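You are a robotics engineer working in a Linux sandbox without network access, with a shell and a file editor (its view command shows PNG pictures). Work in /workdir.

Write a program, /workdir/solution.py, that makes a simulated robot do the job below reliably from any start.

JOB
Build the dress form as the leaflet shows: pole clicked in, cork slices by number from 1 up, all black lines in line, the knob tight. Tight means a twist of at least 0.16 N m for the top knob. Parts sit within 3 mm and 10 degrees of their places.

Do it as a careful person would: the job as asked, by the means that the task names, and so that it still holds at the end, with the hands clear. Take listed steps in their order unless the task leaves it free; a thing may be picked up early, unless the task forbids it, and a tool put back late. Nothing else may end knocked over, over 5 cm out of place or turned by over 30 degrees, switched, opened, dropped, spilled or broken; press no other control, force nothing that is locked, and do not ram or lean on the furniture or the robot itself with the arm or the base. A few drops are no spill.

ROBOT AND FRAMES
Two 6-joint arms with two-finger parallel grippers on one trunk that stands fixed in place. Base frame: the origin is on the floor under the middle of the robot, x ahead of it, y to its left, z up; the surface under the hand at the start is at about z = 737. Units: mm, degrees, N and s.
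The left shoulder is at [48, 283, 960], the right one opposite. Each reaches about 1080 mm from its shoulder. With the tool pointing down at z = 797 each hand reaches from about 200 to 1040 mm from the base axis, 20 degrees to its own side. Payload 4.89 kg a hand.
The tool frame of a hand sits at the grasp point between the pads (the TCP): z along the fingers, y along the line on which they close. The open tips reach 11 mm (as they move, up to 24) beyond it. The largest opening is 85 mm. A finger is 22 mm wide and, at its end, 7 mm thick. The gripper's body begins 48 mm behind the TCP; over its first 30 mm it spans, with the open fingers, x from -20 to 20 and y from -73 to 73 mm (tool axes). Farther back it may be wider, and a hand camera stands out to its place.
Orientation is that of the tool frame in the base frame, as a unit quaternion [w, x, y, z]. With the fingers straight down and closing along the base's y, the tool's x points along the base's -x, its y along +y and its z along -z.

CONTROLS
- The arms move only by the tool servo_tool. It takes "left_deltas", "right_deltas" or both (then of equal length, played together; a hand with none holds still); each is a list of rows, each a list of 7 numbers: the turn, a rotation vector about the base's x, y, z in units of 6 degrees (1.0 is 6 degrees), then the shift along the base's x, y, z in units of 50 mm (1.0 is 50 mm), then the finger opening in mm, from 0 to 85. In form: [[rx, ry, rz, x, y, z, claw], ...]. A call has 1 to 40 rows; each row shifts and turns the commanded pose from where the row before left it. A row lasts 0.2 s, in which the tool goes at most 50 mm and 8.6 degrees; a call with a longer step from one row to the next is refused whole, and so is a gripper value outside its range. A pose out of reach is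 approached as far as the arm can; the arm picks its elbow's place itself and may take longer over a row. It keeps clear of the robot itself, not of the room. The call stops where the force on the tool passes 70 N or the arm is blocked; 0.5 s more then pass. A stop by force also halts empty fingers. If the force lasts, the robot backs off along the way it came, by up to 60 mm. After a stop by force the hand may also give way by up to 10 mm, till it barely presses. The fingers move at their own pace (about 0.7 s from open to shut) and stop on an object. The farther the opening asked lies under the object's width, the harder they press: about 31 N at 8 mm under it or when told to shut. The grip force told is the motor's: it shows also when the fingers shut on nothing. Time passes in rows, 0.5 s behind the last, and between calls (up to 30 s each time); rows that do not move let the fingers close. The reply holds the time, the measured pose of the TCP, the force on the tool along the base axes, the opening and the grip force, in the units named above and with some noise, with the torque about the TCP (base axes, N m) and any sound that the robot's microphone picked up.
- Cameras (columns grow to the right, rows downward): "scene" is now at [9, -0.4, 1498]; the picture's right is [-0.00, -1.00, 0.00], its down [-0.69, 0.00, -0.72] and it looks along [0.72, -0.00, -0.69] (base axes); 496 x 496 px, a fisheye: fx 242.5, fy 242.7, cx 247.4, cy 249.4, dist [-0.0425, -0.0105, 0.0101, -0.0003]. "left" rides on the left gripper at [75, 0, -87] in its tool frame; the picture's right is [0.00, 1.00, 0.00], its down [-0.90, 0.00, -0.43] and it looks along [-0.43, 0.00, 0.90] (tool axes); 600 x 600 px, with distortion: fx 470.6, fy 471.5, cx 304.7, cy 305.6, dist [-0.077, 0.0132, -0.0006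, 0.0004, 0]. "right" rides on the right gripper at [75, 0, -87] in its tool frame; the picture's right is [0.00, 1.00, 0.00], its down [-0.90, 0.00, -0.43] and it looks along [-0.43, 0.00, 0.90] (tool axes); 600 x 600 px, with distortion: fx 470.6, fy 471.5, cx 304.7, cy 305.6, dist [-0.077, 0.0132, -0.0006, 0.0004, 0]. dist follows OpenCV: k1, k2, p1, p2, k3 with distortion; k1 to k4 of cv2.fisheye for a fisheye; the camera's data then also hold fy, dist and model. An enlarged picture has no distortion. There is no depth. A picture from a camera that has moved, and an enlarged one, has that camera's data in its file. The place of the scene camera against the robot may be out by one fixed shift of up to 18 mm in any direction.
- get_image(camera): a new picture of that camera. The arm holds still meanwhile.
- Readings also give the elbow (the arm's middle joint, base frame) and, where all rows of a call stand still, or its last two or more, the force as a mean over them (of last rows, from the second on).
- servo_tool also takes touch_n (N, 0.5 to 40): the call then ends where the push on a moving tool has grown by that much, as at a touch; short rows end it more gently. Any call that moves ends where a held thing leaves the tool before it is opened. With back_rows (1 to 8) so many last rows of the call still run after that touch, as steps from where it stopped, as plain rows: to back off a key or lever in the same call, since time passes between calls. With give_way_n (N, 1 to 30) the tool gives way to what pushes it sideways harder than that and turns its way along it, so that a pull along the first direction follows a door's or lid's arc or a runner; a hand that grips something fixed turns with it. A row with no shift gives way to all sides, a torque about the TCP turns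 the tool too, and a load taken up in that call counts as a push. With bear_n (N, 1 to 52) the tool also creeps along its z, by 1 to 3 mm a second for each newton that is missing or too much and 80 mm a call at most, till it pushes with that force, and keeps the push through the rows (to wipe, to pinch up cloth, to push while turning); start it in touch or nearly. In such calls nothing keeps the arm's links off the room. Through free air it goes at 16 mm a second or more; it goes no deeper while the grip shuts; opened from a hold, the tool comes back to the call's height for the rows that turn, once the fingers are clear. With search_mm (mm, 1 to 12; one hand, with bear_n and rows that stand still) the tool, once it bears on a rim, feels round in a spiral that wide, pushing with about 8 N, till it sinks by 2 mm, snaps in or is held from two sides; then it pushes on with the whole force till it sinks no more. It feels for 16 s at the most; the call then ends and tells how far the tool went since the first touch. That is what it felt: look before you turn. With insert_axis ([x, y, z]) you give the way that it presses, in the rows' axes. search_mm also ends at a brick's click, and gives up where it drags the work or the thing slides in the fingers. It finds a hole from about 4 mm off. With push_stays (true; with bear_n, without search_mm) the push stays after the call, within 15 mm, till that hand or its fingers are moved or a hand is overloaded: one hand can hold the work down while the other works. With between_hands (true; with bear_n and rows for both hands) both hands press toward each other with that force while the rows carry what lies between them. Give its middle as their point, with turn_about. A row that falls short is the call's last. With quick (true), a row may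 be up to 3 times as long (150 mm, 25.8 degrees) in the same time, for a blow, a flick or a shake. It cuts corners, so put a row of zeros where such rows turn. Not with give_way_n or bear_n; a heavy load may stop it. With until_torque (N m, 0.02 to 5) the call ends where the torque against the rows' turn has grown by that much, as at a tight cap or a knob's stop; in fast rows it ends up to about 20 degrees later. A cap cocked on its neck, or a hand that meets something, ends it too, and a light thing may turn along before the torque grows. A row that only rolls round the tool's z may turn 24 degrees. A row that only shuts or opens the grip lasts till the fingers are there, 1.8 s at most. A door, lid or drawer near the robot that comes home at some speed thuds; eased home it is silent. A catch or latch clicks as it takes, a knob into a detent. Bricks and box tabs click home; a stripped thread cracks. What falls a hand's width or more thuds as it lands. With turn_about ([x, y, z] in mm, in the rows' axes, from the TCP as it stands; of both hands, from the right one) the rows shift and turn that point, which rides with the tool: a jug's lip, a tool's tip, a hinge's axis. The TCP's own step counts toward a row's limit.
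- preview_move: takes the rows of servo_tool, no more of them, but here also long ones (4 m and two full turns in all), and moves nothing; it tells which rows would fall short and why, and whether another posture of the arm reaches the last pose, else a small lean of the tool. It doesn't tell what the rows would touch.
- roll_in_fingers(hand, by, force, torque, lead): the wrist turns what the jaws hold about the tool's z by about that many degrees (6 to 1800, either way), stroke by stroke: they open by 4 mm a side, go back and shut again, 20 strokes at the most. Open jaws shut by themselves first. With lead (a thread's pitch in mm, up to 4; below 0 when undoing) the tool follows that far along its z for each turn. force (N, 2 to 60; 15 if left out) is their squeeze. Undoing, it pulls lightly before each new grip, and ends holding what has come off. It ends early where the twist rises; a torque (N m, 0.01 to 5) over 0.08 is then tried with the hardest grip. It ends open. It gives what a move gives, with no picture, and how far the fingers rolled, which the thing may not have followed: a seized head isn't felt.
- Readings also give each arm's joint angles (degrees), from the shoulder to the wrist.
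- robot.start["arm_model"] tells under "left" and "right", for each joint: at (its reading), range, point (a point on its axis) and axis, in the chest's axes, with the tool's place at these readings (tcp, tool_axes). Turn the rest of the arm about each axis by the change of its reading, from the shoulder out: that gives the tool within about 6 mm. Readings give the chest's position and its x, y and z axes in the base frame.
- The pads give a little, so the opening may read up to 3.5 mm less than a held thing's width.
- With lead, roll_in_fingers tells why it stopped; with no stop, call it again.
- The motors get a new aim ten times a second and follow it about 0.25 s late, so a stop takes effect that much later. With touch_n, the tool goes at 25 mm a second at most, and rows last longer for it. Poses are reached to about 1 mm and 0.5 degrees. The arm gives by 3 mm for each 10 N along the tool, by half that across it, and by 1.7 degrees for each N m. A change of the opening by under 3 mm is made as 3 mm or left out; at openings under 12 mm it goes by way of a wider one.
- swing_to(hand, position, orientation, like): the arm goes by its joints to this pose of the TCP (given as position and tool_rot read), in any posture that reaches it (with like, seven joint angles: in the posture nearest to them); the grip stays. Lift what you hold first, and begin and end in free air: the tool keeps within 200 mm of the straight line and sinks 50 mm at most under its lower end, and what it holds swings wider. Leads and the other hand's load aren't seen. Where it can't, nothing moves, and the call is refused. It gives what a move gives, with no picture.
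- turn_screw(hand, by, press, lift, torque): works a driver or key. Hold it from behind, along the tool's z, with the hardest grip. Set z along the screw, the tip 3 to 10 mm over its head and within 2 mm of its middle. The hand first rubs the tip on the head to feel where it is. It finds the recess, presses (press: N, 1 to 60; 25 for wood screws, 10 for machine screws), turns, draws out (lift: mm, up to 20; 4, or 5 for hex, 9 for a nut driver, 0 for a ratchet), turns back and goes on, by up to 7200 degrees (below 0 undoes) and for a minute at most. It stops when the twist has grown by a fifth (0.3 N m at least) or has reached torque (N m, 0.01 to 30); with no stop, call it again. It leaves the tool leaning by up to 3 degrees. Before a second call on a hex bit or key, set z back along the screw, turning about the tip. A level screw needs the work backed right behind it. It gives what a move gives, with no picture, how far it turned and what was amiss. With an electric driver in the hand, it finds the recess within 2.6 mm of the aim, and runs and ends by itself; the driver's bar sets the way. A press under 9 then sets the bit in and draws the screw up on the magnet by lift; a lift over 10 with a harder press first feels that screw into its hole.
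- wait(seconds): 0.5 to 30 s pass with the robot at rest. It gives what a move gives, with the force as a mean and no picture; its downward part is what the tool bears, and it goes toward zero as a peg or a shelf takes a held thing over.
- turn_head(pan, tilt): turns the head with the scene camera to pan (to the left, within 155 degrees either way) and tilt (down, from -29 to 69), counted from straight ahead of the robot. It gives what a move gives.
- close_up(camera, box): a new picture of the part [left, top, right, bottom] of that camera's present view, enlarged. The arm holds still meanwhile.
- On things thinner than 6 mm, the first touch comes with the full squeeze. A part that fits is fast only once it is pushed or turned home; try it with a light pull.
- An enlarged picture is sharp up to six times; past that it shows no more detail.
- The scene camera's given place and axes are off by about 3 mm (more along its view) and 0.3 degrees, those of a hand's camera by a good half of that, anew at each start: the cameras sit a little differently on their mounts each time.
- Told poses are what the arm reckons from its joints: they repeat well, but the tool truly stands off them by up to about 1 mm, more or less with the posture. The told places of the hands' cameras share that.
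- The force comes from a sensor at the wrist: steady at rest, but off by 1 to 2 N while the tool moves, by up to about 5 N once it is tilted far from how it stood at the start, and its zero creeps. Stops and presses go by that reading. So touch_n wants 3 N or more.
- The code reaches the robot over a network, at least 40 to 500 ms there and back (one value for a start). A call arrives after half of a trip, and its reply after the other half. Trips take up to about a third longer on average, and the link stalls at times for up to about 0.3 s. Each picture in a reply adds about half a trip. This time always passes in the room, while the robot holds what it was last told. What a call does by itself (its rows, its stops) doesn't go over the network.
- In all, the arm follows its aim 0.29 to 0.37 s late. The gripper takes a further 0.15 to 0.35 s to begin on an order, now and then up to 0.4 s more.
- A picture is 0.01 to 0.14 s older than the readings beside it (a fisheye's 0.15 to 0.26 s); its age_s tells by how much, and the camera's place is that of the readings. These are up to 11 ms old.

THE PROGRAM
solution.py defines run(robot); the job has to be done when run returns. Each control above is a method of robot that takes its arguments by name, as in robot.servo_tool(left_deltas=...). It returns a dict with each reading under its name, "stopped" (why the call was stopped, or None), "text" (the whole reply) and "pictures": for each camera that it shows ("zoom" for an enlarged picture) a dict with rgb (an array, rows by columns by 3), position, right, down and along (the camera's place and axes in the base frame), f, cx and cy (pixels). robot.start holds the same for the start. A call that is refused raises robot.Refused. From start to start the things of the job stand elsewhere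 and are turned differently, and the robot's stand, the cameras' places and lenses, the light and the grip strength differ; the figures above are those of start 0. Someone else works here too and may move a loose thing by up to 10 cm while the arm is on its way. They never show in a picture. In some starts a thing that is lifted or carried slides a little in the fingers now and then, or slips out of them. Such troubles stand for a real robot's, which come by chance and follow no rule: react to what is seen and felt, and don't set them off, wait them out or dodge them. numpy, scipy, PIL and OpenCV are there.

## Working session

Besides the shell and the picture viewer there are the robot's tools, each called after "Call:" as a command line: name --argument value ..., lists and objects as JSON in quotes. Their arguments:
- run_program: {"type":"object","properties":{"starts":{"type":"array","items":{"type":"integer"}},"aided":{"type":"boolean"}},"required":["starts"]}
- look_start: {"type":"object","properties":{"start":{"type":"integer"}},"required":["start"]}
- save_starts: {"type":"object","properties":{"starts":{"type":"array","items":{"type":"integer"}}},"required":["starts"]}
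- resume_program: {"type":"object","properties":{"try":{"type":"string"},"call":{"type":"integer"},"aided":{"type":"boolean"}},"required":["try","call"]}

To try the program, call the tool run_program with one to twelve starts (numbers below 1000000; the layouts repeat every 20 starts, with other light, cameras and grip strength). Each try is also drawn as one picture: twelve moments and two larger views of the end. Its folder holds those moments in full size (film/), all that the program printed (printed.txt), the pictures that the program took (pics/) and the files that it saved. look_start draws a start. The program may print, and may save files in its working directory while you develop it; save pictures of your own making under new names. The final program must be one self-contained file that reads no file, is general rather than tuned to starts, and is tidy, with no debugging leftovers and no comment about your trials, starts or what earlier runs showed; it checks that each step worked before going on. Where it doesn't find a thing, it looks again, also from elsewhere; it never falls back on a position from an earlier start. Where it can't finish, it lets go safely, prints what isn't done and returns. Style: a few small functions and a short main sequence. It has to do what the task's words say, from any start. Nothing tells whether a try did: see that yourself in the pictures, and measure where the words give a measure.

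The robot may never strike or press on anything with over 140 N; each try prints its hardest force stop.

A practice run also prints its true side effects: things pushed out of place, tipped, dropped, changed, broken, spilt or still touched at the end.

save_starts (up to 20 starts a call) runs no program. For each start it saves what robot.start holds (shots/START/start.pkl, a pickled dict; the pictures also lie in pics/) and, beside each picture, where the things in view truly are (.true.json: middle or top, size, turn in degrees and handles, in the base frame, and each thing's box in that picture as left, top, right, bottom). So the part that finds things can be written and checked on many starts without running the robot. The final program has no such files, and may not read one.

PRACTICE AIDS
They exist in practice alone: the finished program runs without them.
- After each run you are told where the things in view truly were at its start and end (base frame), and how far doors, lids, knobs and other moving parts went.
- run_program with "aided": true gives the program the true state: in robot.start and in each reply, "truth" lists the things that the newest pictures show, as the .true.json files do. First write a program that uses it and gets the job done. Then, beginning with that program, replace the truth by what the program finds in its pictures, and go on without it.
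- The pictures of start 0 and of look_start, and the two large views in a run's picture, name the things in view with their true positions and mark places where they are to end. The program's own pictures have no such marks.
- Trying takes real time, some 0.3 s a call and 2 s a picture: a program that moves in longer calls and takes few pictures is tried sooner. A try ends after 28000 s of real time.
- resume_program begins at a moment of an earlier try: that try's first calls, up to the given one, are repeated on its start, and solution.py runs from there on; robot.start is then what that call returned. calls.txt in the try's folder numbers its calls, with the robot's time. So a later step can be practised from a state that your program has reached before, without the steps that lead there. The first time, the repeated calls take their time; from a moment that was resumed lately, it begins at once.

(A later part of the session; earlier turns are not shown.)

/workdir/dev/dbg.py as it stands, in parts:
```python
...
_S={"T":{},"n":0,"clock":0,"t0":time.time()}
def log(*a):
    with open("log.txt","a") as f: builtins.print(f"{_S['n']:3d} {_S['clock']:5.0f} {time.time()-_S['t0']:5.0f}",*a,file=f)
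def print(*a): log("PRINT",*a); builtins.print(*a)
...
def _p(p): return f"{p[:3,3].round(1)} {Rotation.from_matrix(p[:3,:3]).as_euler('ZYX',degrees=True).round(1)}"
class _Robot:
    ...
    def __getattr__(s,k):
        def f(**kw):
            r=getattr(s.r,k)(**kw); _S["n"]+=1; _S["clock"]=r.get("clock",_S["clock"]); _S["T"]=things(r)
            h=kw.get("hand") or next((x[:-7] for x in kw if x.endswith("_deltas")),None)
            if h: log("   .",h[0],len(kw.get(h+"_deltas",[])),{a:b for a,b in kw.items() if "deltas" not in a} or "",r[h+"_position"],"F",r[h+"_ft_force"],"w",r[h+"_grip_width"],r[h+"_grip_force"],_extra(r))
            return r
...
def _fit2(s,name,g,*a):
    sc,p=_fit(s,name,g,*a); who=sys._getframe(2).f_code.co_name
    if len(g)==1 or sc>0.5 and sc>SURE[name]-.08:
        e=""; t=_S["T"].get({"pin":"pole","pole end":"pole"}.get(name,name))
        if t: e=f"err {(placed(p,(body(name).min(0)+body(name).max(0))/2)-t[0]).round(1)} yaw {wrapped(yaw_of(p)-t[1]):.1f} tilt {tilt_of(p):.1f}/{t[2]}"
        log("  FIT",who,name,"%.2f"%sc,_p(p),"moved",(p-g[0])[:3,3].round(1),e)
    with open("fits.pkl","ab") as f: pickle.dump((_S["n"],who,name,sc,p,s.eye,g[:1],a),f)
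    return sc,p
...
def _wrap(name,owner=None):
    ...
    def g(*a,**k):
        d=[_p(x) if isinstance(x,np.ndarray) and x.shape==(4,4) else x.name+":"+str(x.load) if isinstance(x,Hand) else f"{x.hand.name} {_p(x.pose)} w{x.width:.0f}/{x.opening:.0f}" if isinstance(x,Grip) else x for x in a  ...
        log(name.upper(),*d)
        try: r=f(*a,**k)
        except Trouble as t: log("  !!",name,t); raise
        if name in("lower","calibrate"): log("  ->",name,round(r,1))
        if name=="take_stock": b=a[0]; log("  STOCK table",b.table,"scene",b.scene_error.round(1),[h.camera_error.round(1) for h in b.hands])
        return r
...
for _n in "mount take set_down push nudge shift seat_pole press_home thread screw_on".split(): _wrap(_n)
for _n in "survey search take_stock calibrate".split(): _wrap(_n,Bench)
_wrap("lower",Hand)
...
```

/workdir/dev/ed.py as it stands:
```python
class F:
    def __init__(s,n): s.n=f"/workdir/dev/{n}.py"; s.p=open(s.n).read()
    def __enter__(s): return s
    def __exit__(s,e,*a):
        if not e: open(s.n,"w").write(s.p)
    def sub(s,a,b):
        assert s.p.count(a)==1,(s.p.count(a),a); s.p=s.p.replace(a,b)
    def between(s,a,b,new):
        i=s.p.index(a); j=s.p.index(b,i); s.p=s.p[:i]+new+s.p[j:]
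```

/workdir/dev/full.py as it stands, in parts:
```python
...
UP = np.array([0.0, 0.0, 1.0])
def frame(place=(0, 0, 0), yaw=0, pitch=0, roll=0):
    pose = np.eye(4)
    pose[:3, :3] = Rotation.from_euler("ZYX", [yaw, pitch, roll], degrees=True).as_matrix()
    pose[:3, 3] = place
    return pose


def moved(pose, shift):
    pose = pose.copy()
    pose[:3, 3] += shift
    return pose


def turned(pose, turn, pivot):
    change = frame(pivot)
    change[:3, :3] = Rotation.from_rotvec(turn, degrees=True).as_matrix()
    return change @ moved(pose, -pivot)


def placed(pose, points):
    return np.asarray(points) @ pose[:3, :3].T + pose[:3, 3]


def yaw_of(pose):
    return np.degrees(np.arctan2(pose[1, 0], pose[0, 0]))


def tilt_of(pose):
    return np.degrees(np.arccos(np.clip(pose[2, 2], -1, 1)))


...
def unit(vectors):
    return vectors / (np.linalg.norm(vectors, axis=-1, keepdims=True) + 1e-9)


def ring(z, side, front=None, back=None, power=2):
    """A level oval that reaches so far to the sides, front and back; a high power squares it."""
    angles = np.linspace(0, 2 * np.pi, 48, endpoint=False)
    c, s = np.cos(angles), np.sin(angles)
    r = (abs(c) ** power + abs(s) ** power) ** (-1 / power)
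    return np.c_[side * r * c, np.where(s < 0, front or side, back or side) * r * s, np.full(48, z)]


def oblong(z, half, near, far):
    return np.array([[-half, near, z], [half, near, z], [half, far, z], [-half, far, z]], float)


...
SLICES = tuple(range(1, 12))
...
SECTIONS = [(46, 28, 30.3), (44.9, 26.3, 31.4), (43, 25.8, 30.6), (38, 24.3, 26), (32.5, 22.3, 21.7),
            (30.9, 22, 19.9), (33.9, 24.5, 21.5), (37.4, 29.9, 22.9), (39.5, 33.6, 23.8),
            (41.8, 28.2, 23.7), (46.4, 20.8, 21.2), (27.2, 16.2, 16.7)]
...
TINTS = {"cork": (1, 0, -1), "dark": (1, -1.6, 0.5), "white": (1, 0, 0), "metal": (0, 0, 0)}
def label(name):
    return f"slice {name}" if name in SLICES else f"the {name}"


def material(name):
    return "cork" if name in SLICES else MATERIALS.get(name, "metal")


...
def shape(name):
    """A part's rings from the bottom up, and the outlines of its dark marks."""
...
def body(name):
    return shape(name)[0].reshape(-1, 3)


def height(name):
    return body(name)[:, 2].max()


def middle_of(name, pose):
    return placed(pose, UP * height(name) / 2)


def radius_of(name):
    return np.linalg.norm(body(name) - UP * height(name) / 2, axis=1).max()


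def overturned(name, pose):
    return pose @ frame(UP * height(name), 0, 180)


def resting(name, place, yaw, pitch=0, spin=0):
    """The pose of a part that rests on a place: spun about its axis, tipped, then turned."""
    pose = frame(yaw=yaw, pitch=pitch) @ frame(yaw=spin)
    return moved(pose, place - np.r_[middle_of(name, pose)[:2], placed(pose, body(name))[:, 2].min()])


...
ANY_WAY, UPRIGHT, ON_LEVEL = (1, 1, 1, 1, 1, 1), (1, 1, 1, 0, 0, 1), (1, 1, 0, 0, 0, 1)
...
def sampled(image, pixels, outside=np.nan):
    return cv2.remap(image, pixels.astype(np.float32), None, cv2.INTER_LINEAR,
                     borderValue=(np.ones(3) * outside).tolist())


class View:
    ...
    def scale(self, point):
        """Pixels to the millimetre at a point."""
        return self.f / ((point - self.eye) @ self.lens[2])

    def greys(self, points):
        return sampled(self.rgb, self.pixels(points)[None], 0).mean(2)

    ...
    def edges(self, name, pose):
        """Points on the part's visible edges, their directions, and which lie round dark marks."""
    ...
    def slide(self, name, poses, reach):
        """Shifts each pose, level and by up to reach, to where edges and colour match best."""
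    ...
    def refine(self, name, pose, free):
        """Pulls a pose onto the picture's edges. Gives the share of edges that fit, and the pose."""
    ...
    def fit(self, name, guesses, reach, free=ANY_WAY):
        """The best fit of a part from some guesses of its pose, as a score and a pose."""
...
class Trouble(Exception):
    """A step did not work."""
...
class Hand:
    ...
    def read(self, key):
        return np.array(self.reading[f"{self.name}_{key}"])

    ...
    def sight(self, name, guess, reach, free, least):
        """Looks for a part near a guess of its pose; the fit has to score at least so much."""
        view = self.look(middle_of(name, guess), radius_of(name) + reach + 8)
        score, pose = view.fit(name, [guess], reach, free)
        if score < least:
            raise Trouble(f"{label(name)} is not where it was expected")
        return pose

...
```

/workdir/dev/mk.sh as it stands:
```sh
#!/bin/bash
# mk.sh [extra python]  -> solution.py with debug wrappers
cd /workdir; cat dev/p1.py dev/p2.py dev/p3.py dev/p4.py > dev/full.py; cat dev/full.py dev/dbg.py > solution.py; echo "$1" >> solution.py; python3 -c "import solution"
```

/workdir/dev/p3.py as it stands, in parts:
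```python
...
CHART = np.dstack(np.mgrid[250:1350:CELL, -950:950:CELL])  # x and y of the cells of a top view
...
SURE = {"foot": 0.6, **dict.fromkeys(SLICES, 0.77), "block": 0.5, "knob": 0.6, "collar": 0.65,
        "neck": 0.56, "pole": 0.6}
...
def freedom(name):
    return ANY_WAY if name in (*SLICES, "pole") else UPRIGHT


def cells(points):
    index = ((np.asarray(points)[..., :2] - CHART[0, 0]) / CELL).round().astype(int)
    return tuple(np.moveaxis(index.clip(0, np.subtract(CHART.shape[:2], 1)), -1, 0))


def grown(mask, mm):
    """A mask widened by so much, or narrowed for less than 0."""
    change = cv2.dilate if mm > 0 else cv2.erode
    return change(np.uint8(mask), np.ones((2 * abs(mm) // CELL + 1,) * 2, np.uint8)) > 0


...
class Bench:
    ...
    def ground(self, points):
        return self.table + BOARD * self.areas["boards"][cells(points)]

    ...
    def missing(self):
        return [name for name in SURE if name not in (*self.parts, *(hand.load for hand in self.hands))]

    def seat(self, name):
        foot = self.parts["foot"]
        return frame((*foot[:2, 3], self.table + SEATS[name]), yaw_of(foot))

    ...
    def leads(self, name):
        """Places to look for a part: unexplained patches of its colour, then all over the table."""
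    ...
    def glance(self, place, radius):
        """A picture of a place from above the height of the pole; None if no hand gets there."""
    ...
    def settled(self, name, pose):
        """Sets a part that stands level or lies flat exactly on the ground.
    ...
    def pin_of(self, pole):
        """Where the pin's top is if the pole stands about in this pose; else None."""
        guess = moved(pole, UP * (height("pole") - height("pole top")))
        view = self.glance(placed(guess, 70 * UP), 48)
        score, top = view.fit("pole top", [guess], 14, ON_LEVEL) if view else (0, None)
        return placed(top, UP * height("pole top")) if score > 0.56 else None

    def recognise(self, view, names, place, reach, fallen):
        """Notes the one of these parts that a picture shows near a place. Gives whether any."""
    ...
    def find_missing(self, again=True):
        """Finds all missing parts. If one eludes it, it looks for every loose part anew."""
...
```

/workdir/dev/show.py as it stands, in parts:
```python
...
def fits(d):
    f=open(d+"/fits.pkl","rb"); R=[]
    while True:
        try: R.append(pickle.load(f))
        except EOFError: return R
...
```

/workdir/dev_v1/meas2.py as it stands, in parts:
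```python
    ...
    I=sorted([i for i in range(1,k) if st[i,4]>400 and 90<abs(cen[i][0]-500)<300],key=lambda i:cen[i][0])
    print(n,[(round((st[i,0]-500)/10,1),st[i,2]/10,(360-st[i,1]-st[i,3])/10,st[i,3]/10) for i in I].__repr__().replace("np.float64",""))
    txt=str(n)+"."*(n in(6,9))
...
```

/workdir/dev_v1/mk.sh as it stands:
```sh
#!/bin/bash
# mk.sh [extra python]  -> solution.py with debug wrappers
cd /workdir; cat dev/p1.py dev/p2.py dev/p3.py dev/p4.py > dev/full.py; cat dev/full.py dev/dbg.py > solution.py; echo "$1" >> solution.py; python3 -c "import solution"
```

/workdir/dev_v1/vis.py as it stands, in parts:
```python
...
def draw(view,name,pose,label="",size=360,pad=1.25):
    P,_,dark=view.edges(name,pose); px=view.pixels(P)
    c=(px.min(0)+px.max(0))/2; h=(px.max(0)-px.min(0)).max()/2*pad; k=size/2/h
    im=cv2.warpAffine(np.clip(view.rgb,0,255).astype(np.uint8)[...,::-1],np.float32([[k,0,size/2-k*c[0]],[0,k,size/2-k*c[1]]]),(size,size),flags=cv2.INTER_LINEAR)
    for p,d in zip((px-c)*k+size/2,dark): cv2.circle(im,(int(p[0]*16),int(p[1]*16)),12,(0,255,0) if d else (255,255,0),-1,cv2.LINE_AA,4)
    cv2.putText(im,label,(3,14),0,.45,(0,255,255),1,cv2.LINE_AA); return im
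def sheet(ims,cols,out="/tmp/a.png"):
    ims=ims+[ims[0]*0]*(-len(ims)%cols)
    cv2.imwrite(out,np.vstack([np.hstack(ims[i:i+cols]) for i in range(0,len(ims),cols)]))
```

View /tmp/a.png

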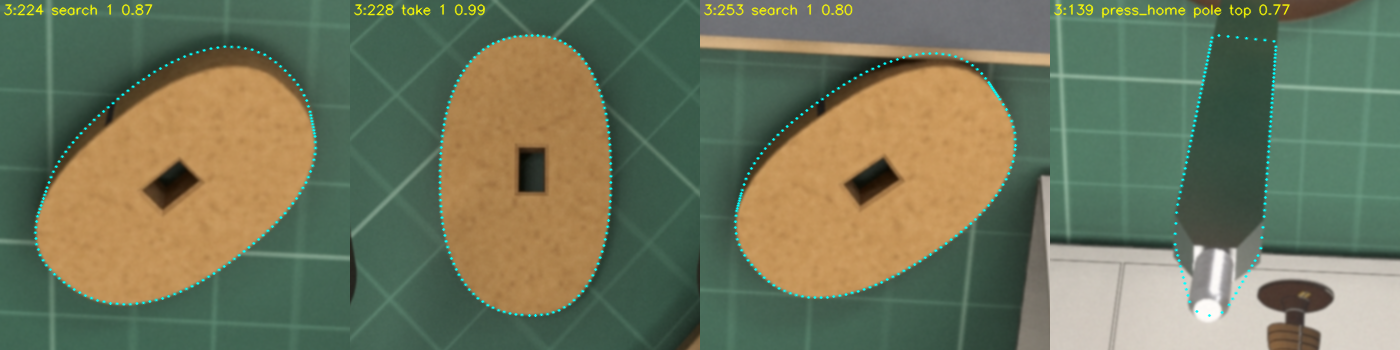

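```bash
cd /workdir; rm -rf dev_v2; mkdir dev_v2; cp dev/p?.py dev_v2/; cd dev; python3 - <<'EOF'
from ed import F
with F("p1") as f:
    f.sub('''        if (marks or name == "pin") and tilt_of(pose) < 60:
            loops += [rings[-1], *marks]
''','''        if (marks or name == "pin") and tilt_of(pose) < 60:
            loops += [rings[-1], *marks]
        elif name in SLICES and tilt_of(pose) > 120:
            loops += [rings[0], marks[0] - 15.3 * UP]
''')
    f.between('''        starts = self.slide(name, guesses, reach)''','''        for nudge, sign in product(''','''        starts = self.slide(name, guesses, reach)[:4 if name in SLICES else 24]
        best = max((self.refine(name, pose, free) for pose in starts + guesses[:1]), key=score_of)
        if name in SLICES and free is ANY_WAY and best[0] < 0.7:
            for pose, tilt in product(starts, ((18, 0, 0), (-18, 0, 0), (0, 15, 0), (0, -15, 0))):
                start = pose @ turned(np.eye(4), tilt, 16 * UP)
                best = max(best, self.refine(name, start, free), key=score_of)
''')
    f.sub('''            ray = np.linalg.solve(self.lens, [*grid[v + size, u + size], 1])
            found.append((best, moved(pose, self.eye - middle + ray * (middle - self.eye)[2] / ray[2])))
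''','''            spot, = self.on_level([grid[v + size, u + size]], middle[2])
            found.append((best, moved(pose, spot - middle)))
''')
    f.between('''    def greys(self, points):''','''    def edges(self, name, pose):''','''    def on_level(self, pixels, level):
        rays = np.c_[pixels, np.ones(len(pixels))] @ np.linalg.inv(self.lens).T
        return self.eye + rays * (level - self.eye[2]) / rays[:, 2:]

    def colours(self, points):
        return sampled(self.rgb, self.pixels(points)[None], 0)[0]

    def is_lookalike(self, name, pose):
        """Whether a supposed knob is the white neck piece, or a supposed underside has a number."""
        if name in SLICES and tilt_of(pose) > 90:
            reds = self.colours(placed(pose, np.outer(np.r_[-26:-12, 12:26], (1, 0, 0))))[:, 0]
            return reds.min() < 0.7 * reds.max()
        return name == "knob" and np.median(self.colours(placed(pose, ring(12, 8)))) > 140

    def lying_pole(self, level):
        """The ends (the one at the pin last) and the width of the pole's shiny top face, or None."""
        for least in range(245, 120, -15):
            for outline in outlines_of(self.rgb.min(2) > least):
                spots = self.on_level(outline[:, 0], level)
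                middle, sides, angle = cv2.minAreaRect(np.float32(spots[:, :2]))
                if 235 < max(sides) < 280 and 5 < min(sides) < 18:
                    angle += 90 * (sides[1] > sides[0])
                    ends = [frame((*middle, level), angle + half) @ frame((max(sides) / 2, 0, 0))
                            for half in (0, 180)]
                    return np.array(sorted(ends, key=self.stub_beyond))[:, :3, 3], min(sides)
        return None

    def stub_beyond(self, end):
        """How clearly something narrow sticks out along the x axis of a pose."""
        left, middle, right = (self.colours(placed(end, [(x, y, -3) for x in range(5, 12)])) for y in (-8, 0, 8))
        return np.median(((middle - left) * (middle - right)).sum(1))

''')
    f.sub('''class View:''','''def outlines_of(mask):
    return cv2.findContours(np.uint8(mask), cv2.RETR_EXTERNAL, cv2.CHAIN_APPROX_SIMPLE)[0]


class View:''')
    f.sub('''    elif name == "pole":
        turns = product(range(0, 360, 3), [90], (0, 90))
''','')
    f.between('''        if not dark.any() and material(name) != "metal":''','''        return np.average(''','''        if not dark.any():
            pixels = self.pixels(points)
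            inward = unit(normals * ((self.pixels(middle) - pixels) * normals).sum(1, keepdims=True))
            inside, outside = sampled(self.rgb, pixels + np.multiply.outer((3, -3), inward) * self.scale(middle))
            if material(name) == "metal":
                stands_out = np.linalg.norm(inside - outside, axis=1) > 10
            else:
                stands_out = (inside - outside) @ TINTS[material(name)] > 2
            clear = clear * np.where(stands_out, 1, 0.4)
''')
with F("p3") as f:
    f.sub('''    outlines, _ = cv2.findContours(np.uint8(grown(grown(mask, -4), 4)), cv2.RETR_EXTERNAL,
                                   cv2.CHAIN_APPROX_SIMPLE)
''','''    outlines = outlines_of(grown(grown(mask, -4), 4))
''')
    f.sub('''        "neck": 0.56, "pole": 0.6}''','''        "neck": 0.56}''')
    f.sub('''    return ANY_WAY if name in (*SLICES, "pole") else UPRIGHT''','''    return ANY_WAY if name in SLICES else UPRIGHT''')
    f.sub('''        return [name for name in SURE if name not in (*self.parts, *(hand.load for hand in self.hands))]''',
          '''        known = [*self.parts, *(hand.load for hand in self.hands)]
        return [name for name in (*SURE, "pole") if name not in known]''')
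    f.sub('''def glance(self, place, radius):''','''def glance(self, place, radius, aside=(-25, 0)):''')
    f.sub('''place[:2] - (25, 0), 8)''','''place[:2] + aside, 8)''')
    f.between('''    def settled(self, name, pose):''','''    def pin_of(''','''    def settled(self, name, pose):
        """Sets a part that stands level or lies flat exactly on the ground.

        A part with two like ends is taken to have toppled outwards, off its board."""
        if name in ("foot", "pole"):
            return pose
        tilt, middle = tilt_of(pose), middle_of(name, pose)
        if name in ("collar", "neck") and tilt > 80 and pose[:3, 2] @ (pose - self.seat(name))[:3, 3] < 0:
            pose = overturned(name, pose)
        if tilt < 4:
            level = frame(placed(pose, UP * height(name)) - UP * height(name), yaw_of(pose))
        elif tilt > 160 and np.ptp(self.ground(placed(pose, body(name)))) == 0:
            level = frame(pose[:3, 3], yaw_of(pose), 0, 180)
        elif 80 < tilt < 100:
            level = pose
        else:
            return pose
        sunk = self.ground(middle) - placed(level, body(name))[:, 2].min()
        return moved(level, UP * sunk) if abs(sunk) < 8 else pose

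''')
    f.between('''    def search(self, name):''','''    def find_missing(''','''    def trace_pole(self, place):
        """Notes the pole if it lies near a place. Views from either side give its height and slope."""
        view = self.glance(place, 300)
        bar = view and view.lying_pole(place[2] + 10)
        if not bar:
            return
        middle, across = bar[0].mean(0), unit(np.cross(UP, bar[0][1] - bar[0][0]))[:2]
        views = [self.glance(middle, 170, side * across - (65, 0)) for side in (70, -70)]
        bars = [view and view.lying_pole(middle[2]) for view in views]
        if not all(bars):
            return
        rays, plane = bars[0][0] - views[0].eye, np.cross(*(bars[1][0] - views[1].eye))
        ends = views[0].eye + rays * (plane @ (views[1].eye - views[0].eye) / (rays @ plane))[:, None]
        (x, y, z), flat = unit(ends[1] - ends[0]), bars[0][1] + bars[1][1] > 20.5
        if abs(bars[0][0] - bars[1][0]).max() < 30:
            heading, pitch = np.degrees([np.arctan2(y, x), np.arccos(z)])
            self.parts["pole"] = frame(ends[0] - UP * (4 if flat else 7), heading, pitch) @ frame(yaw=90 * flat)

    def inspect(self, name, place, reach):
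        """Looks for a part near a place, and for the other missing parts of its colour."""
        kin = [n for n in self.missing() if material(n) == material(name) and n != "pole"]
        may_fall = [n for n in kin if n not in ("foot", "block")]
        view = self.glance(place, reach + max(radius_of(name), 47) + 8)
        if view and not self.recognise(view, kin, place, reach, False) and may_fall:
            self.recognise(view, may_fall, place, reach, True)

    def search(self, name):
        """Looks at one lead after another until the part is found."""
        if name == "pole" and self.pin_of(self.parts["block"]) is not None:
            self.parts[name] = self.parts["block"]
            return
        for spot, reach in self.leads(name):
            place = np.r_[spot, self.ground(spot)]
            if name == "pole":
                self.trace_pole(place)
            else:
                self.inspect(name, place, reach)
            if name in self.parts:
                return
        raise Trouble(f"{label(name)} is nowhere to be seen")

''')
with F("p4") as f:
    f.sub('''def take(bench, name, grip):''','''def second_look(hand, name, pose):
    if name == "pole":
        return pose if tilt_of(pose) > 45 else second_look(hand, "block", pose)
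    return hand.sight(name, pose, 25, freedom(name), SURE[name] - 0.06)


def take(bench, name, grip):''')
    f.between('''    mark = "block" if name''','''    grip = grip._replace(''','''    seen = second_look(hand, name, before)
    bench.parts[name] = pose = bench.settled(name, seen)
''')
    f.sub('''    spots = CHART[::12, ::12][level[::12, ::12]]
''','''    spots = CHART[::12, ::12][(level & (CHART[..., 0] < EASY_REACH))[::12, ::12]]
''')
    f.sub('''Grip = namedtuple(''','''EASY_REACH = 880  # parts are not put farther ahead than this
Grip = namedtuple(''')
    f.sub('''        way = frame(yaw=bearing)[:3, 0]
        behind =''','''        way = frame(yaw=bearing)[:3, 0]
        goal = middle + 60 * way
        if goal[0] > max(middle[0], EASY_REACH) or not grown(bench.areas["table"], -30)[cells(goal)]:
            continue
        behind =''')
EOF
cd ..; dev/mk.sh; cat > /tmp/t3.py <<'EOF'
import sys,time; sys.path[:0]=["dev","."]
from show import *
np.set_printoptions(suppress=True,legacy="1.25")
for s in (3,5,6,9):
    d=f"runs/016_start{s}"; tops=[]; k=0
    for r in fits(d):
        if r[2]=="pole" and r[1]=="search" and r[3]>.7:
            k+=1
            if k>4: continue
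            v,_=view(d,r[0]); t=time.time(); b=v.lying_pole(r[4][2,3]+3); print(s,r[0],r[4][:2,3].round(),b and (b[0][:,:2].round().tolist(),round(b[1],1)),round(time.time()-t,2))
        if r[2] in("pole top","pole end","pin"):
            v,_=view(d,r[0]); tops.append(f"{r[2][-3:]} {r[3]:.2f}>{v.fit(r[2],r[6],*r[7])[0]:.2f}") if r[3]>.45 else 0
        if s==3 and r[2]==1 and r[0] in (224,226,228,239,241,253,263):
            v,_=view(d,r[0]); g=frame(r[4][:3,3],yaw_of(r[4]),0,180); sc,p=v.fit(1,[g],20); print("   under",r[0],round(sc,2),round(tilt_of(p),1),p[:3,3].round(1),[round(v.fit(n,[g,g@frame(yaw=180)],20)[0],2) for n in (2,10)],round(v.fit(1,[g@frame(yaw=180)],20)[0],2))
    print(tops)
EOF
python3 /tmp/t3.py
```

```text
3 86 [ 844. -307.] ([[843.0, -305.0], [886.0, -56.0]], 6.2) 0.03
3 121 [ 839. -300.] ([[839.0, -299.0], [883.0, -59.0]], 6.3) 0.04
   under 224 0.63 144.8 [1011.5 -443.2  722.9] [0.68, 0.51] 0.7
   under 224 0.7 174.4 [ 994.6 -443.1  757.5] [0.68, 0.59] 0.61
   under 226 0.65 175.0 [ 995.3 -445.9  752.1] [0.77, 0.69] 0.68
   under 228 0.77 165.0 [ 994.8 -442.7  757.7] [0.7, 0.76] 0.55
   under 239 0.71 156.2 [1002.6 -402.4  721.6] [0.69, 0.48] 0.68
   under 239 0.68 174.2 [ 983.6 -402.   757.9] [0.69, 0.7] 0.61
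   under 241 0.78 164.7 [ 983.7 -401.3  757.7] [0.71, 0.75] 0.59
   under 253 0.61 158.4 [ 958.7 -359.6  752.4] [0.64, 0.51] 0.68
   under 253 0.67 173.9 [ 959.1 -359.4  753.2] [0.63, 0.53] 0.6
   under 263 0.57 164.8 [ 967.1 -364.5  748.6] [0.66, 0.5] 0.68
   under 263 0.68 174.1 [ 964.2 -364.8  757.5] [0.66, 0.54] 0.62
['top 0.75>0.75', 'top 0.57>0.29', 'end 0.73>0.65', 'top 0.77>0.77', 'pin 0.84>0.84', 'pin 0.82>0.82', 'pin 0.73>0.73']
5 103 [ 834. -157.] ([[833.0, -156.0], [849.0, 82.0]], 14.4) 0.07
5 121 [ 829. -154.] ([[829.0, -154.0], [844.0, 82.0]], 14.1) 0.07
5 167 [ 834. -157.] ([[833.0, -157.0], [849.0, 81.0]], 14.5) 0.07
5 185 [ 834. -157.] ([[833.0, -157.0], [850.0, 78.0]], 14.3) 0.07
['top 0.81>0.81', 'top 0.57>0.24', 'top 0.55>0.27', 'top 0.50>0.25']
6 87 [ 764. -226.] ([[854.0, 18.0], [768.0, -213.0]], 15.1) 0.08
6 133 [ 765. -226.] ([[854.0, 14.0], [770.0, -210.0]], 12.6) 0.03
6 151 [ 765. -226.] ([[854.0, 14.0], [768.0, -216.0]], 12.9) 0.03
6 169 [ 764. -226.] ([[853.0, 14.0], [770.0, -208.0]], 12.8) 0.03
['top 0.78>0.77', 'top 0.55>0.28', 'top 0.57>0.28']
9 87 [791.  41.] ([[663.0, -162.0], [791.0, 41.0]], 8.8) 0.11
['top 0.76>0.76', 'top 0.54>0.27', 'end 0.83>0.83', 'end 0.62>0.62', 'end 0.54>0.53', 'end 0.54>0.50']
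```

```bash
cd /workdir; cat > /tmp/t4.py <<'EOF'
import sys,time; sys.path[:0]=["dev","."]
from show import *
ims=[]
for s,n in ((6,133),(9,87)):
    v,F=view(f"runs/016_start{s}",n); b=v.lying_pole(F[0][4][2,3]+3)
    for e in b[0]:
        u,w=v.pixels(e).astype(int); im=cv2.resize(np.uint8(v.rgb[w-30:w+30,u-30:u+30,::-1]),(350,350)); cv2.circle(im,(175,175),3,(255,0,255),-1); ims.append(im)
for n in (224,228,241,253):
    v,F=view("runs/016_start3",n); r=F[-1]; m=middle_of(1,r[4]); g=resting(1,np.r_[m[:2],743],yaw_of(r[4])+180,180); sc,p=v.fit(1,[g,g@frame(yaw=180)],20,UPRIGHT); ims.append(draw(v,1,p,f"{sc:.2f} {p[2,3]:.0f} {yaw_of(p):.0f}",350))
sheet(ims,4)
EOF
python3 /tmp/t4.py
```

```text
(no output)
```

View /tmp/a.png

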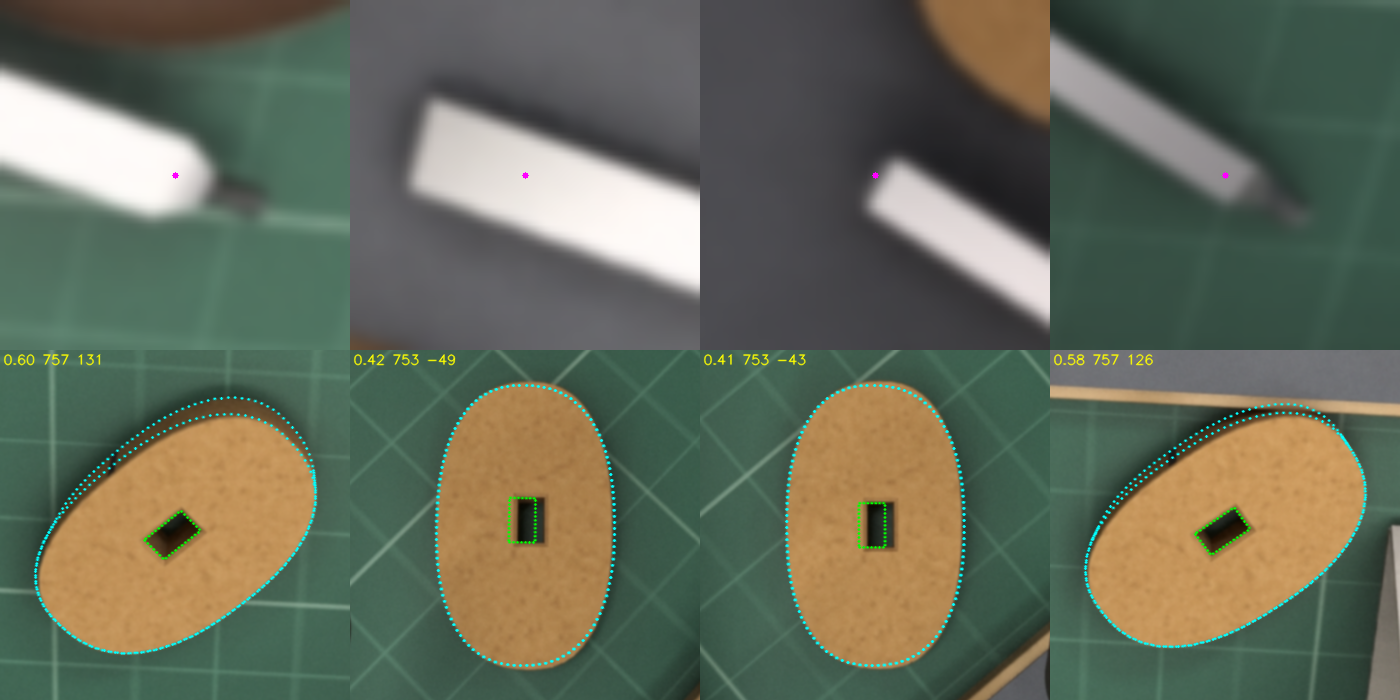

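```bash
cd /workdir; cat > /tmp/t5.py <<'EOF'
import sys,time; sys.path[:0]=["dev","."]
from show import *
import full
V=[]
for n in (224,228,241,253,226):
    v,F=view("runs/016_start3",n); r=F[-1]; V.append((v,frame((*r[4][:2,3],757.5),yaw_of(r[4]),0,180)))
res=[]
for side,fr,bk in product((45.6,46),(25.5,26.2,26.9),(29,29.7,30.4)):
    full.SECTIONS[0]=(side,fr,bk); shape.cache_clear()
    R=[v.fit(1,[g],6,UPRIGHT) for v,g in V]; res.append((round(np.mean([r[0] for r in R]),3),side,fr,bk,[round(r[0],2) for r in R],[round(r[1][2,3],1) for r in R]))
for r in sorted(res)[-4:]: print(str(r).replace("np.float64",""))
EOF
python3 /tmp/t5.py
```

```text
((0.712), 46, 26.2, 30.4, [(0.7), (0.73), (0.74), (0.68), (0.71)], [(756.3), (757.5), (757.1), (756.2), (758.0)])
((0.727), 45.6, 26.2, 29.7, [(0.72), (0.76), (0.76), (0.7), (0.7)], [(759.9), (759.5), (759.1), (760.2), (759.4)])
((0.737), 46, 25.5, 30.4, [(0.72), (0.77), (0.76), (0.69), (0.74)], [(758.0), (758.6), (758.3), (757.5), (759.0)])
((0.742), 46, 26.2, 29.7, [(0.73), (0.77), (0.77), (0.69), (0.75)], [(758.5), (758.6), (758.3), (757.9), (758.9)])
```

```bash
cd /workdir/dev; python3 - <<'EOF'
from ed import F
with F("p1") as f:
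    f.sub("(46, 28, 30.3)","(46, 26, 29.9)")
    f.sub("marks[0] - 15.3 * UP]","oblong(*UNDER)]")
    f.between('''    def lying_pole(self, level):''','''    def stub_beyond(''','''    def lying_pole(self, level):
        """The ends (the one at the pin last) and the width of the pole's shiny top face, or None."""
        bars = []
        for least in range(80, 250, 10):
            for outline in outlines_of(self.rgb.min(2) > least):
                spots = np.float32(self.on_level(outline[:, 0], level)[:, :2])
                middle, sides, angle = cv2.minAreaRect(spots)
                if 235 < max(sides) < 280 and min(sides) < 20 and cv2.contourArea(spots) > 1200:
                    heading = angle + 90 * (sides[1] > sides[0])
                    bars.append((frame((*middle, level), heading), max(sides), cv2.contourArea(spots)))
        if not bars:
            return None
        middle, length, area = bars[len(bars) // 3]
        ends = [middle @ frame(yaw=half) @ frame((length / 2, 0, 0)) for half in (0, 180)]
        return np.array(sorted(ends, key=self.stub_beyond))[:, :3, 3], area / length

''')
EOF
cd ..; dev/mk.sh; cat > /tmp/t5.py <<'EOF'
import sys,time; sys.path[:0]=["dev","."]
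from show import *
import full
np.set_printoptions(suppress=True,legacy="1.25")
V=[]
for n in (224,228,241,253,226):
    v,F=view("runs/016_start3",n); r=F[-1]; V.append((v,frame((*r[4][:2,3],757.5),yaw_of(r[4]),0,180)))
for z,c in ((0,.4),(0,.7),(0,1),(0,1.3),(1,0),(1,-.3)):
    full.UNDER=(z,7.3+c,-4.3-c,4.3+c)
    R=[v.fit(1,[g],6) for v,g in V]; print(z,c,[(round(r[0],2),round(tilt_of(r[1]))) for r in R])
for s in (3,5,6,9):
    d=f"runs/016_start{s}"; k=0
    for r in fits(d):
        if r[2]=="pole" and r[1]=="search":
            k+=1
            if k>4: continue
            v,_=view(d,r[0]); b=v.lying_pole({3:763,5:760,6:749,9:753}[s]); print(s,r[0],round(r[3],2),b and (b[0][:,:2].round().tolist(),round(b[1],1)))
EOF
python3 /tmp/t5.py
```

```text
0 0.4 [(0.74, 180), (0.76, 179), (0.78, 174), (0.7, 179), (0.75, 180)]
0 0.7 [(0.73, 180), (0.75, 176), (0.77, 174), (0.69, 179), (0.74, 180)]
0 1 [(0.73, 180), (0.75, 176), (0.76, 174), (0.68, 179), (0.73, 180)]
0 1.3 [(0.72, 180), (0.73, 179), (0.74, 175), (0.67, 180), (0.72, 180)]
1 0 [(0.75, 180), (0.77, 176), (0.77, 174), (0.7, 179), (0.76, 180)]
1 -0.3 [(0.76, 180), (0.79, 176), (0.79, 174), (0.71, 179), (0.77, 180)]
3 86 0.97 ([[840.0, -303.0], [883.0, -55.0]], 8.6)
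3 121 0.97 ([[839.0, -301.0], [883.0, -57.0]], 8.3)
5 103 0.96 ([[834.0, -158.0], [851.0, 92.0]], 13.9)
5 121 0.95 ([[834.0, -158.0], [850.0, 92.0]], 13.8)
5 167 0.96 ([[834.0, -158.0], [850.0, 92.0]], 14.0)
5 185 0.95 ([[834.0, -158.0], [851.0, 91.0]], 13.8)
6 87 0.95 ([[763.0, -222.0], [851.0, 15.0]], 14.0)
6 133 0.96 ([[762.0, -223.0], [850.0, 14.0]], 14.0)
6 151 0.96 ([[762.0, -223.0], [850.0, 14.0]], 13.8)
6 169 0.97 ([[762.0, -223.0], [850.0, 14.0]], 14.0)
9 83 0.5 None
9 85 0.49 None
9 87 0.89 ([[664.0, -163.0], [795.0, 46.0]], 8.8)
```

```bash
cd /workdir; sed -i 's/oblong(\*UNDER)\]/oblong(*UNDER)[::-1]]/' dev/p1.py; dev/mk.sh; sed -i '/^for s in (3,5/,$d' /tmp/t5.py; python3 /tmp/t5.py
```

```text
0 0.4 [(0.86, 180), (0.89, 177), (0.88, 178), (0.81, 179), (0.84, 180)]
0 0.7 [(0.83, 180), (0.87, 175), (0.86, 177), (0.74, 179), (0.8, 180)]
0 1 [(0.8, 178), (0.8, 179), (0.83, 174), (0.72, 178), (0.8, 180)]
0 1.3 [(0.83, 180), (0.85, 179), (0.88, 179), (0.79, 180), (0.84, 180)]
1 0 [(0.96, 180), (1.0, 178), (1.0, 179), (0.92, 180), (0.97, 180)]
1 -0.3 [(0.87, 180), (0.9, 177), (0.9, 178), (0.83, 179), (0.87, 179)]
```

```bash
cd /workdir; sed -i 's/oblong(\*UNDER)\[::-1\]\]/marks[0][::-1] - 15 * UP]/' dev/p1.py; sed -i 's/bars\[1\]\[1\] > 20.5/bars[1][1] > 22/' dev/p3.py; python3 - <<'EOF'
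s=open("dev/dbg.py").read()
s=s.replace('''            r=getattr(s.r,k)(**kw);''','''            if _S["n"]>_S.get("budget",900): raise RuntimeError("budget")
            r=getattr(s.r,k)(**kw);''')
s=s.replace('''        if name=="take_stock":''','''        if name=="trace_pole" and "pole" in a[0].parts: p=a[0].parts["pole"]; log("  POLE",_p(p),middle_of("pole",p).round(1),round(tilt_of(p),1),_S["T"].get("pole"))
        if name=="take_stock":''')
s=s.replace("survey search take_stock calibrate","survey search take_stock calibrate trace_pole")
s=s.replace("who=sys._getframe(2).f_code.co_name","who=sys._getframe(2).f_code.co_name; who={'inspect':'search','second_look':'take'}.get(who,who)")
open("dev/dbg.py","w").write(s)
EOF
dev/mk.sh "$(cat dev/force.py)
DROP.update({'pole':[2],'collar':[3]}); FLIP.add(1); NOPUSH.append(1); LAST[0]=1; _S['budget']=450"
```

```text
(no output)
```

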